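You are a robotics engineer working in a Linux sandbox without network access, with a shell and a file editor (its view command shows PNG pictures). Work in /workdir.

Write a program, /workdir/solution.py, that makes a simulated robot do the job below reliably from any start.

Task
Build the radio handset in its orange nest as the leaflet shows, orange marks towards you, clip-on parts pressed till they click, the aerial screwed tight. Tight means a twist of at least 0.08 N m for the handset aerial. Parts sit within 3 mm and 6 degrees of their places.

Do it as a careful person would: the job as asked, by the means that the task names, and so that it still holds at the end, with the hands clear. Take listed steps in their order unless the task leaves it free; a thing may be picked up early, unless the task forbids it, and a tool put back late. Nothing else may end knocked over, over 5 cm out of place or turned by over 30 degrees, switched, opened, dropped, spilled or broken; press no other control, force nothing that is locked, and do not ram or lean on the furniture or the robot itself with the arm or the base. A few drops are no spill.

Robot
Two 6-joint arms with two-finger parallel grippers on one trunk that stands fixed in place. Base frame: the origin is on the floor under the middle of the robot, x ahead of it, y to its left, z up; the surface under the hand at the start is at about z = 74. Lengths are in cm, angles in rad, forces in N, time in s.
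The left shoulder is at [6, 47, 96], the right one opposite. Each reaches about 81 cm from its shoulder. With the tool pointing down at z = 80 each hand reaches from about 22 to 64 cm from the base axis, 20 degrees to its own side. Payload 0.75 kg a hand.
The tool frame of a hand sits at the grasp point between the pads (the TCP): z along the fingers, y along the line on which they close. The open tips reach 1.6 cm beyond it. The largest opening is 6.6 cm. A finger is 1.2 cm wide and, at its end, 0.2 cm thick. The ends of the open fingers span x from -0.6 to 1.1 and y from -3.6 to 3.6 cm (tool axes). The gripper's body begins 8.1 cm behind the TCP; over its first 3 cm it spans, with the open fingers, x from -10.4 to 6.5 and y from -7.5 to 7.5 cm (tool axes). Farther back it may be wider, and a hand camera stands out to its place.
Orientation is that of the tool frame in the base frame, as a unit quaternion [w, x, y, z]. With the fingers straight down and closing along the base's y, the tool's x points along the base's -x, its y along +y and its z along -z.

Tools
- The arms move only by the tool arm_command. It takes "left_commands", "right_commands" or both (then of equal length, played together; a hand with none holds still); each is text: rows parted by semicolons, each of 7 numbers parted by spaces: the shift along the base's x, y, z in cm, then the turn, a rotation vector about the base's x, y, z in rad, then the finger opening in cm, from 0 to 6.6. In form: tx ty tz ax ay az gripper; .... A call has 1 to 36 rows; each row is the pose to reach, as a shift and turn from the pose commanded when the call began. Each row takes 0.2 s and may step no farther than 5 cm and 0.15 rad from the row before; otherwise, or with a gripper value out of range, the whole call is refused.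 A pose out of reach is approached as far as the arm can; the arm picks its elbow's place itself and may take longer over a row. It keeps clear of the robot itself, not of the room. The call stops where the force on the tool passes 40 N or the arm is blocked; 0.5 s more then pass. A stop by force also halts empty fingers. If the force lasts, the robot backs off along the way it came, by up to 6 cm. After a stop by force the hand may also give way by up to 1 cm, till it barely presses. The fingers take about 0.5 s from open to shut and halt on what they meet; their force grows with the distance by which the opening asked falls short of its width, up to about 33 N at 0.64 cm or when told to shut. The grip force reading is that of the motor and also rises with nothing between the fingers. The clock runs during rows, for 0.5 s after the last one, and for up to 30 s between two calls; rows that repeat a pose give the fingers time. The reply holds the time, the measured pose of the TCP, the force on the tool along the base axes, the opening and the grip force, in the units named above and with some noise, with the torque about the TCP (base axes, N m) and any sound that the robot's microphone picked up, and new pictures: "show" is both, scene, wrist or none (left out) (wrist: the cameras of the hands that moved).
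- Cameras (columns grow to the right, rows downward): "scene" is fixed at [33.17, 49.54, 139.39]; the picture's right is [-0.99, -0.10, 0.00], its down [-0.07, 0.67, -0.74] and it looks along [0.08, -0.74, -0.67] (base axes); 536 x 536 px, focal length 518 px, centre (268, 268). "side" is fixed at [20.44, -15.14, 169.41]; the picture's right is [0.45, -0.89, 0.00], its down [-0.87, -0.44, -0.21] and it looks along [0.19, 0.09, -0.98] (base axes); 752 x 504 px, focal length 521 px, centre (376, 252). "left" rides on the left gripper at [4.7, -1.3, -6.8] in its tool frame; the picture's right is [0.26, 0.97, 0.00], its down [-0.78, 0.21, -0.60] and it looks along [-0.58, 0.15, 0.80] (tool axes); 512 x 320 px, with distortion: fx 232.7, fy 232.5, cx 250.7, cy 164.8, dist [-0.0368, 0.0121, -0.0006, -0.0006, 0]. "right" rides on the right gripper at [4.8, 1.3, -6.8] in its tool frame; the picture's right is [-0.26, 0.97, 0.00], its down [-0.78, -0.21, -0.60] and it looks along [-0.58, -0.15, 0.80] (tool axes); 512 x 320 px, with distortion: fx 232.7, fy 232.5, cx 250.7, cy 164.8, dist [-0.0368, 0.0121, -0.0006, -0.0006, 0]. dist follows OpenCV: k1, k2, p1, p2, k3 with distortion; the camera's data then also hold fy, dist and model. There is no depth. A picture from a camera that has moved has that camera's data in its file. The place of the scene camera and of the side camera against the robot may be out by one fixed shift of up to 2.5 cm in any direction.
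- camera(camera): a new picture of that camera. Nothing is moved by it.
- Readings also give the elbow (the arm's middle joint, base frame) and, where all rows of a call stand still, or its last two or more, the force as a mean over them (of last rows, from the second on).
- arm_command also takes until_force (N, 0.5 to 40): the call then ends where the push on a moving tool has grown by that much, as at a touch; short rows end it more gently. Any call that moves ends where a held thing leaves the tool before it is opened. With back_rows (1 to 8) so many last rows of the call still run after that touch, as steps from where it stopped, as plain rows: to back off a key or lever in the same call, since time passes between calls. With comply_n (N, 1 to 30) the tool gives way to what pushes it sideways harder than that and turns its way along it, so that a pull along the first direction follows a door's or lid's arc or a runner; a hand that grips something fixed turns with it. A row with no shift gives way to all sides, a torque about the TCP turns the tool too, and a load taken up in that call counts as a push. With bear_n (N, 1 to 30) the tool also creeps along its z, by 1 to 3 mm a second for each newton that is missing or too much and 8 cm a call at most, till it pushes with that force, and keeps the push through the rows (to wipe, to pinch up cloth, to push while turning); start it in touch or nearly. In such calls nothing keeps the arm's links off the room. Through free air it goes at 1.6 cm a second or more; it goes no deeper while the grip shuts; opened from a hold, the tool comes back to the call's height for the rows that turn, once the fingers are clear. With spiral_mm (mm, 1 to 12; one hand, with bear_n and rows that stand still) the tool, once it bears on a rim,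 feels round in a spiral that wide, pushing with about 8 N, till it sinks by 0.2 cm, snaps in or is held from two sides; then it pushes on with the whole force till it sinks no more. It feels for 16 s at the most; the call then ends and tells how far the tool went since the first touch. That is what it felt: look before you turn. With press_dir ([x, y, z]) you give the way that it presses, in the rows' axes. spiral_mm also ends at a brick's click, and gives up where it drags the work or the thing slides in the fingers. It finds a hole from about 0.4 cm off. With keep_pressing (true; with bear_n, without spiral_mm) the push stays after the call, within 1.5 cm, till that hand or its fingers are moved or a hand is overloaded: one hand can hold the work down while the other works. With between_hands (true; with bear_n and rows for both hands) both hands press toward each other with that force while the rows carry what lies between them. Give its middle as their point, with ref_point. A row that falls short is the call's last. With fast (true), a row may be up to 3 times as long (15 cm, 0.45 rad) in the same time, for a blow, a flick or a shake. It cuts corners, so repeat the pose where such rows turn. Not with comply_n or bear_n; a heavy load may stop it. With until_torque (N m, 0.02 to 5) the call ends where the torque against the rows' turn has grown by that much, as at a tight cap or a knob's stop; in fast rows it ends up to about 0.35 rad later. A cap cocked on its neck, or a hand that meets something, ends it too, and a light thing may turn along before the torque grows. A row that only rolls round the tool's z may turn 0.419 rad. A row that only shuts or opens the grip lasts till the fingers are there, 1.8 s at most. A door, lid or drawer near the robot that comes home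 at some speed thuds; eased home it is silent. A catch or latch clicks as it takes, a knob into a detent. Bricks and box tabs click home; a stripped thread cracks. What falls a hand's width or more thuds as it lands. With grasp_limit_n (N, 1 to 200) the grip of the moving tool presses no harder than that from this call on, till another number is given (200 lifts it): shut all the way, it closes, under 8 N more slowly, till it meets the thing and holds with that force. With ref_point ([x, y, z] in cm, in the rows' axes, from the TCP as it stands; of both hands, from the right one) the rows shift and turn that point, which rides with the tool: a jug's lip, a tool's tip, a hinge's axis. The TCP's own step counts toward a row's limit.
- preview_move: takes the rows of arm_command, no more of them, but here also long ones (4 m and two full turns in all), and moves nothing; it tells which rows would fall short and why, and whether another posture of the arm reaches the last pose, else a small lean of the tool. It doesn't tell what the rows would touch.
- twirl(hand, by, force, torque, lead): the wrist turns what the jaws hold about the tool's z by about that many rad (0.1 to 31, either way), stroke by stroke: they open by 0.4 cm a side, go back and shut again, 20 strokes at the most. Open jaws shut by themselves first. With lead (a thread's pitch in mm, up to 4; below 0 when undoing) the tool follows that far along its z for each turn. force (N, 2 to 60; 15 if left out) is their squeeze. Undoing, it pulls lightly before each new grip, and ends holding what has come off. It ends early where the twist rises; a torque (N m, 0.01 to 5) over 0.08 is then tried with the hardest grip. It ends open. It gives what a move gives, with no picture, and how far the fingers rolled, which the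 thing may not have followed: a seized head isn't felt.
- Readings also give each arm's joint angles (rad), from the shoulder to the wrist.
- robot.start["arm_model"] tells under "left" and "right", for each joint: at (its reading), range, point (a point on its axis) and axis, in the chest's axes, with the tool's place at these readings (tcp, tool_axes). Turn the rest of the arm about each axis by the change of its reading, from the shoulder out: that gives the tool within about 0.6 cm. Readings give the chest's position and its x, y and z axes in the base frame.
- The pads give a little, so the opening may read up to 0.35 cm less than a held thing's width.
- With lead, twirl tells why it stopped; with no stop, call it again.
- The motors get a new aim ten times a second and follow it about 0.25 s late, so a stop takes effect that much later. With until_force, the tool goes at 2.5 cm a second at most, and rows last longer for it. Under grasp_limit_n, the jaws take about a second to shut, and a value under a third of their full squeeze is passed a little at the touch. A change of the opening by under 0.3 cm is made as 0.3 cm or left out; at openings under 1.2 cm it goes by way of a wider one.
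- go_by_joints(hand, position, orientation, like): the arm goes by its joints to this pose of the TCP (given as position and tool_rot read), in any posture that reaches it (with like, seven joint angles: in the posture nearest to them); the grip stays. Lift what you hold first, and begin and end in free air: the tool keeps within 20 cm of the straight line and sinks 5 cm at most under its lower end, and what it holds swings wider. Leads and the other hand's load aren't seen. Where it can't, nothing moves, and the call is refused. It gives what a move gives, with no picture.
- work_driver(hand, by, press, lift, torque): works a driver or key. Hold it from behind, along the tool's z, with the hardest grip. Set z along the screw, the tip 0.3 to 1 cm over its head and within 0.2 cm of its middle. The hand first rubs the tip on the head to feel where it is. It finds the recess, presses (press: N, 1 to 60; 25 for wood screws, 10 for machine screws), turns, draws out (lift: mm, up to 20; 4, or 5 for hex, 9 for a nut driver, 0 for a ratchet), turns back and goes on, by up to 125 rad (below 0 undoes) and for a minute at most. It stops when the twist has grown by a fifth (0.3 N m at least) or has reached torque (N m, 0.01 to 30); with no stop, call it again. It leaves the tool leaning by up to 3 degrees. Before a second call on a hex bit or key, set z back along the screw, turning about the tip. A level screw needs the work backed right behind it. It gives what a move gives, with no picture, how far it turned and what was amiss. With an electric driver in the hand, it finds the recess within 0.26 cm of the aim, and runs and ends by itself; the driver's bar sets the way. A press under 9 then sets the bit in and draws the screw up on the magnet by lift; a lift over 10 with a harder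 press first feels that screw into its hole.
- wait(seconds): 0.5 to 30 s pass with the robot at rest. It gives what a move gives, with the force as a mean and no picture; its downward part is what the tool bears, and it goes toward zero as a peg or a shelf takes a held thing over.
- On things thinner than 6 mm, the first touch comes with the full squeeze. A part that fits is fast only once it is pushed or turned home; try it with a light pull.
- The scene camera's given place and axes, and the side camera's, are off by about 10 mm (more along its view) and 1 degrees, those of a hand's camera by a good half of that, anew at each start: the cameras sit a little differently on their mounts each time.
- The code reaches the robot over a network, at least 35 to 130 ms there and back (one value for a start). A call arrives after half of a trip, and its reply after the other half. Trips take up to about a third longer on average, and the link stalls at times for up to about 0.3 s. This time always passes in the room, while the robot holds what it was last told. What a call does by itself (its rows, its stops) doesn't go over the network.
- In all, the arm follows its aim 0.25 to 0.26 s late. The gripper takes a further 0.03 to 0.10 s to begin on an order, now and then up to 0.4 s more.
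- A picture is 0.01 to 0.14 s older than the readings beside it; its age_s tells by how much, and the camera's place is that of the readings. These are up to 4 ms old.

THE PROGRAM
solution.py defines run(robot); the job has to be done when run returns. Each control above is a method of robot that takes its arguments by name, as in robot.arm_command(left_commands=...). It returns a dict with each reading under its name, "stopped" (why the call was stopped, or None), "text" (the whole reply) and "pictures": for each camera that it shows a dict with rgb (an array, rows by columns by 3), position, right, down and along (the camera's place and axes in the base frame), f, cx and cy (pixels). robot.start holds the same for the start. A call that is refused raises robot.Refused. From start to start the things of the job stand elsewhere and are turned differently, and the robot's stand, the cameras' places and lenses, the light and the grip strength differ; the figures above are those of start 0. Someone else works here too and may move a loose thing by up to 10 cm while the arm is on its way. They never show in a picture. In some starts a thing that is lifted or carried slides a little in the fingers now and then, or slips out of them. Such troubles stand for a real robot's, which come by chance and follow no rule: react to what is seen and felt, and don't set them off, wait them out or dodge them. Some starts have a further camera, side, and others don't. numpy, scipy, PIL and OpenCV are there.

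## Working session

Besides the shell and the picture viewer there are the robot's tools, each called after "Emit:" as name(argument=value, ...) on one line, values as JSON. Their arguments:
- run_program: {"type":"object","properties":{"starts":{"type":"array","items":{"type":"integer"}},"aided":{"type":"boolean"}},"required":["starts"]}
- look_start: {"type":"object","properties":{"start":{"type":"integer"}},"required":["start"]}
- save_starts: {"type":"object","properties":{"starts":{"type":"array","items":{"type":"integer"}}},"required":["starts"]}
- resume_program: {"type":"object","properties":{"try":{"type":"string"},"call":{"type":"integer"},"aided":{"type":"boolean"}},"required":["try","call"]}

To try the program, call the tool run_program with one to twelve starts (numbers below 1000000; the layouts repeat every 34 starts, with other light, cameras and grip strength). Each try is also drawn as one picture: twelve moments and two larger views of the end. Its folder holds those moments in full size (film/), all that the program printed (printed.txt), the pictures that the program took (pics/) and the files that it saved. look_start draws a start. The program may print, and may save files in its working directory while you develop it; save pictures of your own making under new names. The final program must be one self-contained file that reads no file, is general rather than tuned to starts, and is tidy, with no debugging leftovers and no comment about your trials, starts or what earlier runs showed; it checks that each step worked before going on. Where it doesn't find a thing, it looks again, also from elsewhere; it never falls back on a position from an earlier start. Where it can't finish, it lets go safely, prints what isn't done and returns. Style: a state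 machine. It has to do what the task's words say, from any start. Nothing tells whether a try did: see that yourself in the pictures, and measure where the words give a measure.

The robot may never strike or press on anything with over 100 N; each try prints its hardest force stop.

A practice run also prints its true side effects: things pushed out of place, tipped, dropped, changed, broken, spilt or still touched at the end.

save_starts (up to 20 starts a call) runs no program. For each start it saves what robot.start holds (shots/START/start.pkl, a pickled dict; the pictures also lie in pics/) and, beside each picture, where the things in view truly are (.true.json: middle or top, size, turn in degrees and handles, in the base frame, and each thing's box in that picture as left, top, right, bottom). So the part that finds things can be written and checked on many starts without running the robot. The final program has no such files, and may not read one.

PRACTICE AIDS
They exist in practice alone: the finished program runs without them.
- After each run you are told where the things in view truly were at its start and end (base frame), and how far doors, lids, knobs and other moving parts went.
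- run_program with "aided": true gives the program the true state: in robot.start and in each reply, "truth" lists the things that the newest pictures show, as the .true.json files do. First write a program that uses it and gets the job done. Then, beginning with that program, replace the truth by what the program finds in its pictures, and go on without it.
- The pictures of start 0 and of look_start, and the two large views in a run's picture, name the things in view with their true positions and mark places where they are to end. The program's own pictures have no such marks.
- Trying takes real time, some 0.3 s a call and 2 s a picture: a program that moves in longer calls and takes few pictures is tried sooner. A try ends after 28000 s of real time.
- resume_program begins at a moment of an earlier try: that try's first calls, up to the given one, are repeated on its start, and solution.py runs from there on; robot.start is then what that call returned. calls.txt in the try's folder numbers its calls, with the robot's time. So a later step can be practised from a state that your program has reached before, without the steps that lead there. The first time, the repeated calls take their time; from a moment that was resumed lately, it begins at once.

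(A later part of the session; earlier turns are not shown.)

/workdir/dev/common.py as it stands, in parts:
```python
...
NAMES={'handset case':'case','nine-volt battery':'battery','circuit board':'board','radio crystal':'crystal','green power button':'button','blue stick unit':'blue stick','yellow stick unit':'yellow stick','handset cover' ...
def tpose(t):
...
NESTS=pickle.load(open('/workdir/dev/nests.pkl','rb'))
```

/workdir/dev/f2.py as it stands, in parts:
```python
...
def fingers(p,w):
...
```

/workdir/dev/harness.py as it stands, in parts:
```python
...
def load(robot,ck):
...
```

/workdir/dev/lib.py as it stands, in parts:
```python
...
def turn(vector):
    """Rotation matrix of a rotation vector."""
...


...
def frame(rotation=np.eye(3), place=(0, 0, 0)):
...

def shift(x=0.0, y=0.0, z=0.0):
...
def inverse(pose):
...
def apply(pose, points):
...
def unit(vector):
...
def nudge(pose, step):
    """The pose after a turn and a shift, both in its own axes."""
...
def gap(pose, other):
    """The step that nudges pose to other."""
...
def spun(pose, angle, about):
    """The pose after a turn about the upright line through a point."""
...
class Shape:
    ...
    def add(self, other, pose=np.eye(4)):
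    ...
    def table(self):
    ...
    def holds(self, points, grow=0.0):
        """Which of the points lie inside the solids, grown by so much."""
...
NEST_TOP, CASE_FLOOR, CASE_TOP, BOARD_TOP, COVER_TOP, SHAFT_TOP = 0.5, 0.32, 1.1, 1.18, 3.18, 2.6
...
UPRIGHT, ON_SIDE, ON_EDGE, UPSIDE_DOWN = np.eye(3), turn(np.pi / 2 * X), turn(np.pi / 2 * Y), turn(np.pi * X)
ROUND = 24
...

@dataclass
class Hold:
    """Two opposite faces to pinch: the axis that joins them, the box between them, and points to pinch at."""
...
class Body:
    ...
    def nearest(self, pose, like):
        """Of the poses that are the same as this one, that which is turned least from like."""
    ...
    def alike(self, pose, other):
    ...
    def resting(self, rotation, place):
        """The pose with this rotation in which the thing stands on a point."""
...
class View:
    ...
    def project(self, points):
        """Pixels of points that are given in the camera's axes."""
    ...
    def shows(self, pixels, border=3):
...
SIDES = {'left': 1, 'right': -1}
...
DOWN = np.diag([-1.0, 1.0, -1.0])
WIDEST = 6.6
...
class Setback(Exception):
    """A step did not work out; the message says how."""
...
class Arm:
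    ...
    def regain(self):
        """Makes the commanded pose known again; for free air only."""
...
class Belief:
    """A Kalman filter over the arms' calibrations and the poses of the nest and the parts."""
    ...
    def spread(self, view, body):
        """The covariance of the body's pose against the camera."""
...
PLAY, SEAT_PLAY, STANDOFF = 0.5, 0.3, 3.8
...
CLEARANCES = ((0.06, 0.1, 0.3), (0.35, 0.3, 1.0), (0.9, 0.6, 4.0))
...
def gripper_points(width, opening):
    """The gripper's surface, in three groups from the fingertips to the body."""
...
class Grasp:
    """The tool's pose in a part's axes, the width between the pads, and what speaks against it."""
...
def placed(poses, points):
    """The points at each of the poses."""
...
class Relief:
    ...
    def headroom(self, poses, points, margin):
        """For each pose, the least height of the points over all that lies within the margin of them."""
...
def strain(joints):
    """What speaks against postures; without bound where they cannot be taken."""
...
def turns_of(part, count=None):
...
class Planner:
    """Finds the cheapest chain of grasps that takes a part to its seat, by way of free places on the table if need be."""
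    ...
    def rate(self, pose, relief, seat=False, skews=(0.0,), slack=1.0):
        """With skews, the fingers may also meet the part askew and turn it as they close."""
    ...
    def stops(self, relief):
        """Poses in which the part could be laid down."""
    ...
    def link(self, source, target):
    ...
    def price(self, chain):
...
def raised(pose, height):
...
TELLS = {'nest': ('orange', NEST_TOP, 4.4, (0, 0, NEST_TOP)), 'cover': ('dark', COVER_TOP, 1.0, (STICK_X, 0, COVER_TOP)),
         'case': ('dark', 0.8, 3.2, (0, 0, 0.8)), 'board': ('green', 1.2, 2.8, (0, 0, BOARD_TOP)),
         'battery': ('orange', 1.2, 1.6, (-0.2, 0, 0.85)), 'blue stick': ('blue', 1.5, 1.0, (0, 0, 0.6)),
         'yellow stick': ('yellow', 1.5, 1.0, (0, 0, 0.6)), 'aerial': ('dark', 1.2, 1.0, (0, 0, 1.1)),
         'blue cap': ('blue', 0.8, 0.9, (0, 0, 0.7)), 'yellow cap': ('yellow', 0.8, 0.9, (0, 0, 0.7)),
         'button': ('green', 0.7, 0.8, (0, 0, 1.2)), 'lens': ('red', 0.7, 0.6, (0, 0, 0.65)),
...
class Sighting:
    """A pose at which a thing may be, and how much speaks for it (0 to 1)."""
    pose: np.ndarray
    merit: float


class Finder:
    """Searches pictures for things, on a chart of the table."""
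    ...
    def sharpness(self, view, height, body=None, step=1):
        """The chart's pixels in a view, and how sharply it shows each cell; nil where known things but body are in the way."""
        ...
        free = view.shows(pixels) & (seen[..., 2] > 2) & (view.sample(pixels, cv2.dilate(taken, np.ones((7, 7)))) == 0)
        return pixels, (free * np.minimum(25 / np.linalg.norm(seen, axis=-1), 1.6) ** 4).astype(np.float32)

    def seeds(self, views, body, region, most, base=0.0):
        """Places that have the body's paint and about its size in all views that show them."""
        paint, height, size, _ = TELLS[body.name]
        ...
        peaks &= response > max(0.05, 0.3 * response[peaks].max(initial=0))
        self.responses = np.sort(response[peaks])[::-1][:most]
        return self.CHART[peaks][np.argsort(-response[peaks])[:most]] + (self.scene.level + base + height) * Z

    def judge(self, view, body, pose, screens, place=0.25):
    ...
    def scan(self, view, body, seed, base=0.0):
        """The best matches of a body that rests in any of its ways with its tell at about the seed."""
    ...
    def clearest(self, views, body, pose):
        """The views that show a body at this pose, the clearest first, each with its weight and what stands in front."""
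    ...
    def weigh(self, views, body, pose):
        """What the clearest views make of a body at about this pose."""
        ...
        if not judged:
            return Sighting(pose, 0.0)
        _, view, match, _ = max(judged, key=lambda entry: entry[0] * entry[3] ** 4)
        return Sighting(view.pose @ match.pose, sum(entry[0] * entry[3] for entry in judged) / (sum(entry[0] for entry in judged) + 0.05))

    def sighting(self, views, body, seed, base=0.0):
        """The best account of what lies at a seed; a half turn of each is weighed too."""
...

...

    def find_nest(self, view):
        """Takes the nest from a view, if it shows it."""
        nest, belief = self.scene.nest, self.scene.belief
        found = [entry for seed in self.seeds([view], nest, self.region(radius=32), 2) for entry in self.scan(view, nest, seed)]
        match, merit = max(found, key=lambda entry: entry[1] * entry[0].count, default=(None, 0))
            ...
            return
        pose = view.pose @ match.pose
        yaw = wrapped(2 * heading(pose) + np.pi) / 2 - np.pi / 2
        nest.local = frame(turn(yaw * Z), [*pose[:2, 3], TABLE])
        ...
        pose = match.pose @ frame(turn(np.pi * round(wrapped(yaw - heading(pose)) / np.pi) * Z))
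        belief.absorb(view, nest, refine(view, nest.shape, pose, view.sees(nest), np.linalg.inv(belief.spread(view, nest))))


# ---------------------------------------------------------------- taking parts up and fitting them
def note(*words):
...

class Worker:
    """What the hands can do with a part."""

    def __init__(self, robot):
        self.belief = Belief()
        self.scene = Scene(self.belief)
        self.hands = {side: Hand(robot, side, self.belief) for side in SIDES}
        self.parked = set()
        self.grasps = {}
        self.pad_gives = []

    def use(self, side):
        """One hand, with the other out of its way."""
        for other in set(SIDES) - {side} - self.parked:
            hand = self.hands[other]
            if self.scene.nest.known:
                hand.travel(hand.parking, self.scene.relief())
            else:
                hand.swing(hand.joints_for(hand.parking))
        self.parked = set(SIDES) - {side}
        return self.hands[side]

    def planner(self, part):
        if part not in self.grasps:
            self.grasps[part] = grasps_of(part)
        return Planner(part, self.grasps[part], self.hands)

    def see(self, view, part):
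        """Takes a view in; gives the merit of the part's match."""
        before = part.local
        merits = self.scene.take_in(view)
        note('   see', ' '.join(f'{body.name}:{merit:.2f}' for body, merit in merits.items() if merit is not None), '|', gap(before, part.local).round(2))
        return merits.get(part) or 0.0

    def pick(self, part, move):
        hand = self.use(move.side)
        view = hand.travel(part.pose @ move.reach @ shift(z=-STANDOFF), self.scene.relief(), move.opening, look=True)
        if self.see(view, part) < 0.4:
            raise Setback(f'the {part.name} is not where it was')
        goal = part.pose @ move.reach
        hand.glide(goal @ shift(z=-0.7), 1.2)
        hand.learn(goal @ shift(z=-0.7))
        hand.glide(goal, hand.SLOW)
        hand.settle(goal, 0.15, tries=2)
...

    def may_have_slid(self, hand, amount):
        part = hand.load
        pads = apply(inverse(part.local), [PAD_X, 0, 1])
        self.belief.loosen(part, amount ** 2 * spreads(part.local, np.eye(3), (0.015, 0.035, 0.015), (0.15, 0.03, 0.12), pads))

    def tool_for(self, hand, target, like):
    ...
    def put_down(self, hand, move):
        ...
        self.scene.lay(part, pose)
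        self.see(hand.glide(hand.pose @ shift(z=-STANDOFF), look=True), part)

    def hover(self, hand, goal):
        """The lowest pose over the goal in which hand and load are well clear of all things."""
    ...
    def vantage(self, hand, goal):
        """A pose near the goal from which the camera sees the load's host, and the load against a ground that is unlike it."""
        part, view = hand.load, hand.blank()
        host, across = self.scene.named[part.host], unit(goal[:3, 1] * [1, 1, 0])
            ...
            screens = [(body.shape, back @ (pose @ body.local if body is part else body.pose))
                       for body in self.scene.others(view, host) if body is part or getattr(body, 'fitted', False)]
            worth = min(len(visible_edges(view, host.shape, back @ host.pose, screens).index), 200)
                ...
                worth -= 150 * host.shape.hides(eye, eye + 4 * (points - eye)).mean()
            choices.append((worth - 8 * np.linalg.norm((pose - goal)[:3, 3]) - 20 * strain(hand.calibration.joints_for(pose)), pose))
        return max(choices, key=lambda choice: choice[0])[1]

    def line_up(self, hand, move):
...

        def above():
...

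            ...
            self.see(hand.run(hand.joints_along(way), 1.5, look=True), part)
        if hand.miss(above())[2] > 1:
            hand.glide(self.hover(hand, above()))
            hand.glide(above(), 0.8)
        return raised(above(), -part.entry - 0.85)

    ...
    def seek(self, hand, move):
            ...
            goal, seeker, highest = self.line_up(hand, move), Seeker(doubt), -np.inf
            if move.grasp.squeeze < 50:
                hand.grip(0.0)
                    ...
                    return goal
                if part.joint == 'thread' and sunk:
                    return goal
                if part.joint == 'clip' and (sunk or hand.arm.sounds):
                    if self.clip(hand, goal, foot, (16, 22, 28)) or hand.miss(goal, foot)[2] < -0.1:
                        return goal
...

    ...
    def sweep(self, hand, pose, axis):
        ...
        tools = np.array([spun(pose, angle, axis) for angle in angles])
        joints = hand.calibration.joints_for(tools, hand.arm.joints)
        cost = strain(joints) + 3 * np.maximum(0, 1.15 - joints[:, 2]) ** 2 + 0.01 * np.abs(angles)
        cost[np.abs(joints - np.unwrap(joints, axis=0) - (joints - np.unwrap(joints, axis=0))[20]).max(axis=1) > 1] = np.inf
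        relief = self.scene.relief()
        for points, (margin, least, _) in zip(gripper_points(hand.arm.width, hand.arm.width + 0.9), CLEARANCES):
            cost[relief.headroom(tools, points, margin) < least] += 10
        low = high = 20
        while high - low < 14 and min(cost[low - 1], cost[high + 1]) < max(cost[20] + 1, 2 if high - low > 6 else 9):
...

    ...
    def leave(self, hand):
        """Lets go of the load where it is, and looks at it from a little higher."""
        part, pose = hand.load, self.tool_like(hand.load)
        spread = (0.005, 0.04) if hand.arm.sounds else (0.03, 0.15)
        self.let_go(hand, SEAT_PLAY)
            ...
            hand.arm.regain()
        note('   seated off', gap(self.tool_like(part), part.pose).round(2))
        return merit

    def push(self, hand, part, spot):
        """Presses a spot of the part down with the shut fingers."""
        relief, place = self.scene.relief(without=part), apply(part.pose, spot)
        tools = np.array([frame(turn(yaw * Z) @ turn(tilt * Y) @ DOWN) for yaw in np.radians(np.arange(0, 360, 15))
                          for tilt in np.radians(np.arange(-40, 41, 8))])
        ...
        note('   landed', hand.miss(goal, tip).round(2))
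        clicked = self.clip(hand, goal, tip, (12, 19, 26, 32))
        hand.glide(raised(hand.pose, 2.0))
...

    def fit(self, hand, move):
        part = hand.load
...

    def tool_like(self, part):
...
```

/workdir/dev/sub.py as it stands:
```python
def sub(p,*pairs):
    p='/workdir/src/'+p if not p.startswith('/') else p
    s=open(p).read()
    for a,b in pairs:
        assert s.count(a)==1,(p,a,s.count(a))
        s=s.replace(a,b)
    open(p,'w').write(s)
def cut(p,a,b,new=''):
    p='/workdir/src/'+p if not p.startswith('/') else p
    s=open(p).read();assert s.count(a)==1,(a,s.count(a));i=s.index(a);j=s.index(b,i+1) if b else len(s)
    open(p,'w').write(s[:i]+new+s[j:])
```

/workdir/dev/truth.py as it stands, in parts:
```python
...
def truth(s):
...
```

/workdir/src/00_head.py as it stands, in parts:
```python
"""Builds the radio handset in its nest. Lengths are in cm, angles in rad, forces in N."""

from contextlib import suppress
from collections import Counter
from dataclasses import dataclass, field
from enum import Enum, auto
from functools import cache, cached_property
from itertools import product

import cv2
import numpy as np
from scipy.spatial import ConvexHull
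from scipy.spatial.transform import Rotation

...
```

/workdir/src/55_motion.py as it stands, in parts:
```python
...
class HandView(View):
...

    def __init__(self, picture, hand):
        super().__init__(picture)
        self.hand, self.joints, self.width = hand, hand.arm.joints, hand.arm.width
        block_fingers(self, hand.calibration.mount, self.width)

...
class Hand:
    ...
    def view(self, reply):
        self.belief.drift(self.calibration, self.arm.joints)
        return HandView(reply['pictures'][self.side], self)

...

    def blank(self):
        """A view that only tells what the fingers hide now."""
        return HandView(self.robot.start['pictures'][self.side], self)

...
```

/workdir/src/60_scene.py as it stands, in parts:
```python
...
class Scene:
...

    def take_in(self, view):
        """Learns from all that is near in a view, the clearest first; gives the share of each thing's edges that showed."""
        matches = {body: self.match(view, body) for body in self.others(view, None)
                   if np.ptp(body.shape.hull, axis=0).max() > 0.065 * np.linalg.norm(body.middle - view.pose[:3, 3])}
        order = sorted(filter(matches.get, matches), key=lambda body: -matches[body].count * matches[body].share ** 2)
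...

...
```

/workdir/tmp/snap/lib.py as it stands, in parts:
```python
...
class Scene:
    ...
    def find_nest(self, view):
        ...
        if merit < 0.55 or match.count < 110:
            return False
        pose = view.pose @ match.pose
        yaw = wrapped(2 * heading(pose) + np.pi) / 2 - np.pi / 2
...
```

```bash
cd /workdir/dev; python3 - <<'E'
from sub import *
cut('65_find.py','    def sighting(self','    def find_nest(','''    def compare(self, views, body, poses):
        """The best of these poses and their half turns, with its lead over the others."""
        distinct = []
        for pose in poses:
            for pose in (pose, spun(pose, np.pi, apply(pose, body.shape.centre))):
                if len(distinct) < 6 and not any(body.alike(pose, other) for other in distinct):
                    distinct.append(pose)
        best, *others = sorted((self.weigh(views, body, pose) for pose in distinct), key=lambda sighting: -sighting.merit)
        best.lead = best.merit - max((other.merit for other in others if not body.alike(other.pose, best.pose)), default=0)
        return best

    def find(self, views, part, region, base=0.0):
        """The likeliest pose of a part that lies within the region, on a surface this high."""
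        best = Sighting(np.eye(4))
        for seed, response in zip(*self.seeds(views, part, region, 5, base)):
            trust = min(response / 0.45, 1.1) if part.name == 'crystal' else 1.0
            if best.merit > 0.6 * trust:
                break
            upright = part.resting(np.eye(3), seed * [1, 1, 0] + (self.scene.level + base) * Z)
            found = [(merit, view.pose @ match.pose) for _, view, _ in self.clearest(views, part, upright)[:2]
                     for match, merit in self.scan(view, part, seed, base)[:3] if merit > 0.25]
            if found:
                sighting = self.compare(views, part, [pose for _, pose in sorted(found, key=lambda entry: -entry[0])])
                sighting.merit *= trust
                best = max(best, sighting, key=lambda sighting: sighting.merit)
        return best

    def lack(self, views, region):
        """Points on the bare parts of the region, and by how much the views fall short of showing each sharply."""
        points, lack = self.CHART[::8, ::8] + (self.scene.level + 0.4) * Z, region[::8, ::8] * 1.0
        for view in views:
            lack -= np.minimum(self.sharpness(view, 0.4, step=8)[1], 0.8)
        for body in self.scene.named.values():
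            if body.known:
                lack[body.shape.holds(apply(inverse(body.pose), points), grow=1.2)] = 0
        return points[lack > 0], lack[lack > 0]

''')
sub('65_find.py',
('''    """A pose at which a thing may be, and how much speaks for it (0 to 1)."""
    pose: np.ndarray
    merit: float
''','''    """A pose at which a thing may be, how much speaks for it (0 to 1), and how much less for any other."""
    pose: np.ndarray
    merit: float = 0.0
    lead: float = 0.0
'''),
('''        self.responses = np.sort(response[peaks])[::-1][:most]
        return self.CHART[peaks][np.argsort(-response[peaks])[:most]] + (self.scene.level + base + height) * Z
''','''        order = np.argsort(-response[peaks])[:most]
        return self.CHART[peaks][order] + (self.scene.level + base + height) * Z, response[peaks][order]
'''),
('''in all views that show them."""''','''in all views that show them, and how well each stands out."""'''),
("self.region(radius=32), 2) for","self.region(radius=32), 2)[0] for"),
('''            return Sighting(pose, 0.0)
''','''            return Sighting(pose)
'''),
('''        return Sighting(view.pose @ match.pose, sum(entry[0] * entry[3] for entry in judged) / (sum(entry[0] for entry in judged) + 0.05))
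''','''        merit = sum(entry[0] * entry[3] for entry in judged) / (sum(entry[0] for entry in judged) + 0.05)
        usual = abs(pose[2, :3] @ body.rests[0][2]) > 0.7 if body.rests[0] is UPRIGHT else abs(pose[2, 2]) < 0.7
        return Sighting(view.pose @ match.pose, merit * (1.0 if usual else 0.9))
'''),
("(free * np.minimum(25 / np.linalg.norm(seen, axis=-1), 1.6) ** 4).astype(np.float32)","(free * detail(seen)).astype(np.float32)"),
('''@dataclass
class Sighting:''','''def detail(seen):
    """How much a picture tells of points at these places in the camera's axes."""
    return np.minimum(25 / np.linalg.norm(seen, axis=-1), 1.6) ** 4


@dataclass
class Sighting:'''))
sub('65_find.py',("        usual = abs(pose[2, :3] @ body.rests[0][2]) > 0.7 if body.rests[0] is UPRIGHT else abs(pose[2, 2]) < 0.7\n","        usual = abs(pose[2, 2] - body.rests[0][2, 2]) < 0.5\n"))
E
cat > ../src/68_look.py <<'E'
# ---------------------------------------------------------------- looking round


class Looker:
    """Moves the hands' cameras to where they see what is needed."""

    # Where the left camera stands to see the nest, and the bearing of the picture's top; the right one mirrors it.
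    NEST_VIEWS = (((-3, 5, 29), -np.pi / 2), ((0, 12, 26), 0.0), ((-16, 9, 25), np.pi))

    def __init__(self, robot):
        self.belief = Belief()
        self.scene = Scene(self.belief)
        self.finder = Finder(self.scene)
        self.hands = {side: Hand(robot, side, self.belief) for side in SIDES}
        self.parked, self.false_leads = set(), []

    def park(self, side):
        hand = self.hands[side]
        if side not in self.parked:
            if self.scene.nest.known:
                hand.travel(hand.parking, self.scene.relief())
            else:
                hand.swing(hand.joints_for(hand.parking))
            self.parked.add(side)

    def use(self, side):
        """One hand, with the other out of its way."""
        self.park('right' if side == 'left' else 'left')
        self.parked.discard(side)
        return self.hands[side]

    def see(self, view, body=None):
        """Takes a view in and notes the parts that are missing from it; gives the share of the body's edges that showed."""
        before = body and body.local
        shares = self.scene.take_in(view)
        note('   see', ' '.join(f'{other.name}:{share:.2f}' for other, share in shares.items()), '|', gap(before, body.local).round(2) if body else '')
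        for part, share in shares.items():
            if share < 0.2 and part in self.scene.parts and not part.fitted and part.carrier is self.scene.nest:
                part.doubted = True
        return shares.get(body, 0.0)

    def calibrate(self, side):
        """Shows the nest to a hand's camera from several sides, seeking it first if need be; gives the views."""
        hand, nest, mirror = self.use(side), self.scene.nest, np.array([1, SIDES[side], 1])
        guesses, views, seen = cycle([(46, 0), (44, 12), (44, -12), (54, 0), (38, 0)]), [], 0
        for eye, azimuth in 3 * self.NEST_VIEWS:
            place = nest.pose[:3, 3] if nest.known else np.r_[next(guesses), TABLE]
            view = hand.swing(hand.joints_for(hand.aimed(place + mirror * eye, place, azimuth * SIDES[side])), look=True)
            views.append(view)
            seen += self.see(view, nest) > 0.58 if nest.known else self.finder.find_nest(view)
            if seen >= 2 and len(views) >= 3:
                return views
        raise Setback(f'the {side} camera does not find the nest')

    def viewpoints(self, targets, distance):
        """Hands and tool poses for seeing one of the targets, their cameras' poses, and what speaks against each."""
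        relief, sides, tools, cameras, costs = self.scene.relief(), [], [], [], []
        for side, hand in self.hands.items():
            poses, cost = hand.viewpoints(targets, distance, relief)
            sides += [side] * len(poses)
            tools.append(poses)
            cameras.append(poses @ hand.calibration.mount)
            costs.append(cost + 0.5 * (side in self.parked))
        return sides, np.vstack(tools), np.vstack(cameras), np.concatenate(costs)

    def view_from(self, side, tool):
        return self.use(side).travel(tool, self.scene.relief(), WIDEST, look=True)

    def look_over(self, region, distance, views, most=8):
        """The views, with as many new ones as it takes to show the region sharply."""
        points, lack = self.finder.lack(views, region)
        if not len(points):
            return views
        _, spaced = np.unique((points[:, :2] // 9).astype(int), axis=0, return_inverse=True)
        sides, tools, cameras, costs = self.viewpoints([points[spaced.ravel() == k].mean(axis=0) for k in np.unique(spaced)], distance)
        gains = np.zeros((len(tools), len(points)))
        for side, hand in self.hands.items():
            blank, mine = hand.blank(WIDEST), np.array(sides) == side
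            seen = placed(np.linalg.inv(cameras[mine]), points)
            gains[mine] = blank.shows(blank.project(seen), 12) * np.minimum(detail(seen), 0.8)
        chosen = []
        while len(chosen) < most and len(tools):
            worth = np.minimum(gains, lack) @ lack
            best = (worth / (4 + costs)).argmax()
            if worth[best] < (1.5 if chosen or views else 0):
                break
            chosen.append(best)
            lack = np.maximum(lack - gains[best], 0)
        views = list(views)
        for k in sorted(chosen, key=lambda k: (sides[k] in self.parked, sides[k], tools[k][0, 3])):
            views.append(self.view_from(sides[k], tools[k]))
            self.see(views[-1])
        return views

    def place(self, part, pose):
        """Takes a part to be where it has been sighted, on the table or on other things."""
        if apply(pose, part.shape.hull)[:, 2].min() < self.scene.level + 0.4:
            self.scene.lay(part, pose)
        else:
            self.scene.put(part, self.scene.nest, pose, spreads(pose, np.eye(3), 0.05, 0.25))

    def pick_out(self, views, parts, region, base=0.0):
        """Finds what it can of the parts in the views, the plainest first."""
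        for part in sorted(parts, key=lambda part: list(TELLS).index(part.name)):
            left = region.copy()
            for _, place in filter(lambda lead: lead[0] is part, self.false_leads):
                left &= ~self.finder.region(place, 1.5)
            sighting = Sighting(np.eye(4)) if part.known else self.finder.find(views, part, left, base)
            if not part.known: note('   find', part.name, round(sighting.merit, 2), round(sighting.lead, 2), apply(sighting.pose, part.shape.centre).round(1))
            if sighting.merit > 0.42:
                self.place(part, sighting.pose)

    def search(self, parts):
        """Looks for lost parts, first round where each was last seen, then over the whole bench."""
        scene, views = self.scene, []
        for part in parts:
            if part.last_seen is not None and not part.known:
                region = self.finder.region(part.last_seen, 10 + np.ptp(part.shape.hull, axis=0).max() / 2)
                for most in (1, 4):
                    if not part.known:
                        views = self.look_over(region, 22, views, most)
                        self.pick_out(views, [part], region)
        if not all(part.known for part in parts):
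            views = self.look_over(self.finder.region(), np.random.default_rng(len(self.false_leads)).uniform(20, 25), views, 14)
            self.pick_out(views, parts, self.finder.region())

    def close_look(self, part, pose, avoid):
        """A view of a part at this pose, from near by and from elsewhere than the views to avoid."""
        middle = apply(pose, part.shape.centre)
        for distance in 12.5 + 0.55 * np.ptp(part.shape.hull, axis=0).max() + np.array([0, 4, 9]):
            sides, tools, cameras, costs = self.viewpoints([middle], distance)
            if len(tools):
                break
        else:
            raise Setback(f'no camera gets near the {part.name}')
        ways = unit(cameras[:, :3, 3] - middle)
        lying = part.symmetry == ROUND and abs(pose[2, 2]) < 0.5
        costs += 4 * np.maximum(0, 0.6 - np.abs(ways @ pose[:3, 2])) if lying else 4 * np.abs(ways[:, 2] - 0.93)
        for view in avoid:
            costs += 3 * np.exp(8 * (ways @ unit(view.pose[:3, 3] - middle) - 1))
        sight = middle + ways[:, None] * np.linspace(1.5, 9, 12)[:, None]
        costs += 3 * (sight[..., 2] < self.scene.relief(without=[part]).height(sight, 0.6)).any(axis=1)
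        blanks = {side: hand.blank(WIDEST) for side, hand in self.hands.items()}
        corners = placed(np.linalg.inv(cameras) @ pose, part.shape.hull)
        costs += [4 * (1 - blanks[side].shows(blanks[side].project(seen), 8).mean()) for side, seen in zip(sides, corners)]
        return self.view_from(sides[costs.argmin()], tools[costs.argmin()])

    def inspect(self, part):
        """Makes sure, from near by, where and how a loose part lies; tells whether it is there."""
        pose, views = part.pose, []
        base = max(0.0, apply(pose, part.shape.hull)[:, 2].min() - self.scene.level)
        while len(views) < 3:
            views.append(self.close_look(part, pose, views))
            share = self.see(views[-1], part)
            sighting = self.finder.compare(views, part, [part.pose if share > 0.4 else pose])
            if sighting.merit < 0.6 or part.name == 'crystal':
                found = self.finder.find(views, part, self.finder.region(part.middle, 3 + np.ptp(part.shape.hull, axis=0).max() / 2), base)
                sighting = found if found.merit > sighting.merit or part.name == 'crystal' and base < 0.4 else sighting
            note('   inspect', part.name, round(share, 2), round(sighting.merit, 2), round(sighting.lead, 2), gap(pose, sighting.pose).round(2))
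            if sighting.merit > 0.45 and sighting.lead > 0.05 or sighting.merit < 0.2:
                break
        if sighting.merit < 0.4:
            return False
        if share < 0.58 or not part.alike(sighting.pose, part.pose):
            self.place(part, sighting.pose)
            self.scene.take_in(views[-1], part)
        part.sure, part.doubted = True, False
        return True
E
python3 - <<'E'
from sub import *
sub('65_find.py',("            return\n        pose = view.pose @ match.pose","            return False\n        pose = view.pose @ match.pose"),
("np.linalg.inv(belief.spread(view, nest))))\n","np.linalg.inv(belief.spread(view, nest))))\n        return True\n"),
('"""Takes the nest from a view, if it shows it."""','"""Takes the nest from a view; tells whether it showed it."""'))
sub('00_head.py',("from itertools import product","from itertools import cycle, product"),("from contextlib import suppress\nfrom collections import Counter\n","from collections import Counter\nfrom contextlib import suppress\n"))
sub('55_motion.py',('''    def __init__(self, picture, hand):
        super().__init__(picture)
        self.hand, self.joints, self.width = hand, hand.arm.joints, hand.arm.width
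''','''    def __init__(self, picture, hand, width):
        super().__init__(picture)
        self.hand, self.joints, self.width = hand, hand.arm.joints, width
'''),
("HandView(reply['pictures'][self.side], self)","HandView(reply['pictures'][self.side], self, self.arm.width)"),
('''    def blank(self):
        """A view that only tells what the fingers hide now."""
        return HandView(self.robot.start['pictures'][self.side], self)''','''    def blank(self, width):
        """A view that only tells what the fingers hide when they are so far apart."""
        return HandView(self.robot.start['pictures'][self.side], self, width)'''))
sub('60_scene.py',('''    def take_in(self, view):
        """Learns from all that is near in a view, the clearest first; gives the share of each thing's edges that showed."""
        matches = {body: self.match(view, body) for body in self.others(view, None)
''','''    def take_in(self, view, only=None):
        """Learns from all that is near in a view, the clearest first; gives the share of each thing's edges that showed."""
        matches = {body: self.match(view, body) for body in ([only] if only else self.others(view, None))
'''))
sub('70_work.py',('''class Worker:
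    """What the hands can do with a part."""
''','''class Worker(Looker):
    """What the hands can do with a part."""
'''))
cut('70_work.py','    def __init__(self, robot):','    def may_have_slid(','''    def __init__(self, robot):
        super().__init__(robot)
        self.pad_gives = []

    def reach_for(self, hand, part, move):
        """Brings the open fingers round a part, with a last look on the way; gives the tool's goal."""
        view = hand.travel(part.pose @ move.reach @ shift(z=-STANDOFF), self.scene.relief(), move.opening, look=True)
        if self.see(view, part) < 0.35:
            part.doubted = True
            raise Setback(f'the {part.name} is not where it was')
        goal, relief = part.pose @ move.reach, self.scene.relief(without=[part])
        if not np.isfinite(hand.postures(goal[None])[1] + relief.crowding(goal[None], move.grasp.width, move.opening - 0.3, 0.0)):
            raise Setback(f'there is no room to take the {part.name} so')
        hand.glide(goal @ shift(z=-0.7), 1.2)
        hand.learn(goal @ shift(z=-0.7))
        hand.glide(goal, hand.SLOW)
        hand.settle(goal, 0.15, tries=2)
        return goal

    def take(self, hand, part, move):
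        """Grips a part. The crystal's two long sides look alike; if the grip shows them swapped, it is let go again."""
        goal, grasp = self.reach_for(hand, part, move), move.grasp
        note('   miss', hand.miss(goal).round(2))
        hand.grip(0.0, grasp.hold.squeeze)
        give = grasp.width - hand.arm.width
        note('   width', hand.arm.width, 'of', grasp.width, 'miss', hand.miss(goal).round(2), hand.arm.reply[hand.side + '_gripper_force'])
        missed = not -0.2 < give < min(0.45, 0.7 * grasp.width)
        swapped = (part.name == 'crystal' and grasp.width > 1 and not missed
                   and (hand.arm.width + np.median(self.pad_gives or 0.11) > 1.35) != (grasp.width > 1.35))
        if missed or swapped:
            hand.grip(move.opening)
            if swapped:
                part.local = part.local @ shift(*part.shape.centre) @ frame(ON_EDGE) @ shift(*-part.shape.centre)
            self.scene.put(part, self.scene.nest, part.pose, spreads(part.pose, np.eye(3), 0.04, 0.15))
            part.sure = self.see(hand.glide(hand.pose @ shift(z=-STANDOFF), look=True), part) > 0.4 and swapped
            if missed:
                raise Setback(f'the fingers did not close on the {part.name}')
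            return False
        if part.name in ('case', 'battery', 'board'):
            self.pad_gives.append(give)
        pose = nudge(hand.pose, gap(hand.pose, goal) * [0, 1, 0, 1, 0, 1]) @ inverse(grasp.pose)
        self.scene.put(part, hand, pose, np.zeros((6, 6)))
        hand.load, hand.held_width = part, hand.arm.width
        self.may_have_slid(hand, 1.0)
        return True

    def lift(self, hand):
        self.see(hand.glide(raised(hand.pose, 1.5), look=True), hand.load)

''')
sub('70_work.py',
('''        part = hand.load
        tools = target @ turns_of(part, 360 if part.symmetry == ROUND else None) @ inverse(part.local)
        return tools[np.einsum('nij,ij->n', tools[:, :3, :3], like[:3, :3]).argmax()]
''','''        part = hand.load
        return part.nearest(target, like @ part.local) @ inverse(part.local)
'''),
('''        self.see(hand.glide(hand.pose @ shift(z=-STANDOFF), look=True), part)

    def hover''','''        part.sure = self.see(hand.glide(hand.pose @ shift(z=-STANDOFF), look=True), part) > 0.4

    def put_aside(self, hand, grasp):
        """Lays the load down wherever that can be done as it is held."""
        part = hand.load
        planner = Planner(part, [hand], 0.5, [Grasp(inverse(part.local), grasp.width, grasp.hold, 0.0)])
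        move = min((planner.link(stop, stop) for stop in planner.stops(self.scene.relief())), key=lambda move: move.cost, default=None)
        if move is None or not np.isfinite(move.cost):
            raise Setback(f'there is nowhere to lay the {part.name} down')
        self.put_down(hand, move)
        part.sure = False

    def hover'''),
("hand.load, hand.blank()","hand.load, hand.blank(hand.arm.width)"),
("if body is part or getattr(body, 'fitted', False)]","if body is part or body.fitted]"),
("20 * strain(hand.calibration.joints_for(pose))","20 * hand.postures(pose[None], 0)[1][0]"),
('''        if hand.miss(above())[2] > 1:
            hand.glide(self.hover(hand, above()))
            hand.glide(above(), 0.8)
''','''        height = hand.miss(above())[2]
        if height > 1:
            hand.glide(self.hover(hand, above()))
            view = hand.glide(above(), 0.8, look=height > 2.5)
            if view:
                self.see(view, part)
'''),
("move.grasp.squeeze < 50","move.grasp.hold.squeeze < FULL_SQUEEZE"),
('''                if part.joint == 'thread' and sunk:
                    return goal
''','''                if part.joint == 'thread' and sunk:
                    part.caught = True
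                    return goal
'''),
("(16, 22, 28))","(16, 22, 28, 33))"),
('''        joints = hand.calibration.joints_for(tools, hand.arm.joints)
        cost = strain(joints) + 3 * np.maximum(0, 1.15 - joints[:, 2]) ** 2 + 0.01 * np.abs(angles)
''','''        joints, cost = hand.postures(tools, 3)
        cost += 0.01 * np.abs(angles)
'''),
('''        relief = self.scene.relief()
        for points, (margin, least, _) in zip(gripper_points(hand.arm.width, hand.arm.width + 0.9), CLEARANCES):
            cost[relief.headroom(tools, points, margin) < least] += 10
''','''        cost[np.isinf(self.scene.relief().crowding(tools, hand.arm.width, hand.arm.width + 0.9))] += 10
'''),
("        part, pose = hand.load, self.tool_like(hand.load)\n","        part = hand.load\n        pose = part.nearest(self.scene.seat_of(part), part.pose)\n"),
("gap(self.tool_like(part), part.pose).round(2)","self.scene.offset(part).round(2)"),
('''    def push(self, hand, part, spot):
        """Presses a spot of the part down with the shut fingers."""
        relief, place = self.scene.relief(without=part), apply(part.pose, spot)
''','''    def push(self, hand, part):
        """Presses the part down with the shut fingers; tells whether it clicked."""
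        spot = {'cover': (-1.6, 0.4, COVER_TOP), 'board': (-1, -0.3, BOARD_TOP)}.get(part.name)
        place = apply(part.pose, spot) if spot else np.r_[part.middle[:2], apply(part.pose, part.shape.hull)[:, 2].max()]
'''),
('''        joints = hand.calibration.joints_for(tools, hand.arm.joints)
        cost = strain(joints) + 6 * np.maximum(0, 1.15 - joints[:, 2]) ** 2 + 3 * tools[:, 2, 0] ** 2 + 0.3 * np.abs(joints - hand.arm.joints).max(axis=1)
        for points, (margin, least, _) in zip(gripper_points(0, 0), CLEARANCES):
            cost += np.where(relief.headroom(tools, points, margin + 0.1) > least, 0, np.inf)
''','''        joints, cost = hand.postures(tools, 6)
        cost += 3 * tools[:, 2, 0] ** 2 + 0.3 * np.abs(joints - hand.arm.joints).max(axis=1)
        cost += self.scene.relief(without=[part]).crowding(tools, 0, 0, 1.3)
        if np.isinf(cost.min()):
            raise Setback(f'there is no room to press on the {part.name}')
'''),
("(12, 19, 26, 32))","(14, 21, 28, 33, 38))"))
cut('70_work.py','    def fit(self',None,'''    def come_free(self, hand, grasp):
        """After a setback: leaves the hand empty and clear of all things."""
        part = hand.load
        if part and part.caught:
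            if self.leave(hand) < 0.5:
                self.scene.lose(part)
        elif part and not hand.holding:
            hand.load = None
            self.scene.lose(part)
        if self.scene.nest.known and self.scene.relief().headroom(hand.pose[None], hand.points(), 1.0)[0] < 3:
            hand.glide(raised(hand.pose, 3.0))
        if hand.arm.lost:
            hand.arm.regain()
        if hand.load:
            self.put_aside(hand, grasp)
''')
E
cat > ../src/75_order.py <<'E'
# ---------------------------------------------------------------- what to move next


class Foreman:
    """Chooses the next move: that of the part that is due, unless another has to be shifted first."""

    def __init__(self, scene, hands):
        self.scene, self.hands = scene, list(hands.values())
        self.outlooks = {}

    def loose(self):
        return [part for part in self.scene.parts if not part.fitted]

    def relief_for(self, part):
        """How things will stand when the part is due, but for the loose ones."""
        index = self.scene.parts.index(part)
        return self.scene.relief(without=self.scene.parts[index:], fitted=self.scene.parts[:index])

    def aside(self, part, slack):
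        """The moves by way of a free place on the table."""
        scene = self.scene
        return Planner(part, self.hands, slack).chain(part.pose, scene.relief(without=[part]), scene.seat_of(part), self.relief_for(part))

    def gets_shut_in(self, part):
        """Whether the part can be taken up now, but hardly once the handset has grown."""
        if np.linalg.norm(part.middle - self.scene.nest.middle) > 20:
            return False
        planner, (place, later) = Planner(part, self.hands), self.outlooks.get(part, (np.zeros(3), 0))
        if np.linalg.norm(place - part.middle) > 0.7:
            _, later = self.outlooks[part] = part.middle, planner.ease(part.pose, self.relief_for(part))
        return later > 12 and planner.ease(part.pose, self.scene.relief(without=[part])) < min(later - 6, 20)

    def in_the_way(self, part, slack):
        """The loose parts that make it hard to take this one up or to fit it, the worst first."""
        planner, seat = Planner(part, self.hands, slack), self.scene.seat_of(part)

        def hardship(*gone):
            relief = self.scene.relief(without=[part, *gone])
            return min(planner.ease(part.pose, relief), 50) + min(planner.rate(seat, relief, seat=True).costs.min(), 50)

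        def distance(other):
            return min(np.linalg.norm(apply(other.pose, other.shape.table[::8, :3]) - place, axis=1).min() for place in (part.middle, seat[:3, 3]))

        near = sorted((other for other in self.loose() if other is not part and other.known and distance(other) < 13), key=distance)
        now, best = hardship(), hardship(*near)
        if best > now - planner.REGRASP:
            return []
        return sorted(near, key=lambda other: min(hardship(other), now - 1) + 0.01 * distance(other) - 0.5 * (hardship(*(set(near) - {other})) > best + 1))

    def next_moves(self):
        """A part, and the moves that take it to its seat."""
        due, *later = self.loose()
        scene = self.scene
        if due.caught:
            planner = Planner(due, self.hands, 0.5)
            seat = planner.rate(due.pose, scene.relief(without=[due]), seat=True)
            return due, [planner.link(seat, seat)]
        for part in later:
            if part.known and self.gets_shut_in(part) and (chain := self.aside(part, 1.0)):
                return part, chain
        for slack in (1.0, 0.3):
            planner = Planner(due, self.hands, slack)
            chain = planner.chain(due.pose, scene.relief(without=[due]), scene.seat_of(due))
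            if planner.price(chain) > 16 + planner.REGRASP * len(chain) - 7:
                for other in self.in_the_way(due, slack)[:3]:
                    if moves := self.aside(other, slack):
                        return other, moves
            if chain:
                return due, chain
        raise Setback(f'there is no way to take the {due.name} to its seat')
E
cat > plansim.py <<'E'
from common import *
import lib
class FR:
    def __init__(s,k): s.start=pickle.load(open(f'/workdir/shots/{k}/start.pkl','rb'))
def setup(s,seed=0):
    w=Worker(FR(s));sc=w.scene;rng=np.random.default_rng(s+100*seed)
    sc.nest.local=frame(turn(-np.pi/2*Z),(*NESTS[s][:2],74));T={NAMES[n]:t for n,t in truth(s).items() if n in NAMES}
    for p in sc.parts:
        P=tpose(T[p.name])
        if p.name=='button' or 'stick' in p.name: P=spun(P,rng.uniform(0,6.28),np.array(T[p.name]['centre'])) if seed else P
        sc.lay(p,P);p.last_seen=p.middle
    for h in w.hands.values(): h.arm.joints=h.joints_for(frame(DOWN,(40,15*SIDES[h.side],85)))
    return w
def sim(s,seed=0):
    w=setup(s,seed);sc=w.scene;F=Foreman(sc,w.hands);out=[];t=time.time()
    for k in range(45):
        if not F.loose(): break
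        try: p,ch=F.next_moves()
        except Setback as e: out.append('FAIL:'+F.loose()[0].name);break
        m=ch[0];ab=''.join(x[:3] for x in p.name.split())[:6]
        if len(ch)==1: p.local=p.seat.copy();p.fitted=True
        else: sc.lay(p,m.target)
        if m.cost>6 or len(ch)>1 and p is not F.loose()[0] or len(ch)>2 or not m.grasp.hold.firm: out.append('%s%s%s%d'%(ab,'' if len(ch)==1 else '>' if p is F.loose()[0] else '*','' if m.grasp.hold.firm else '!',m.cost))
    print(s,'n=%d %ds'%(k,time.time()-t),' '.join(out),flush=True)
if __name__=='__main__':
    for s in sys.argv[2:]: sim(int(s),int(sys.argv[1]))
E
cd ..; ./build.sh; cd dev; export OPENBLAS_NUM_THREADS=1; timeout 500 python3 plansim.py 0 13 5
```

```text
13 n=15 35s cry7
5 n=15 34s cry14 cov>!9 aer7 blucap6
```

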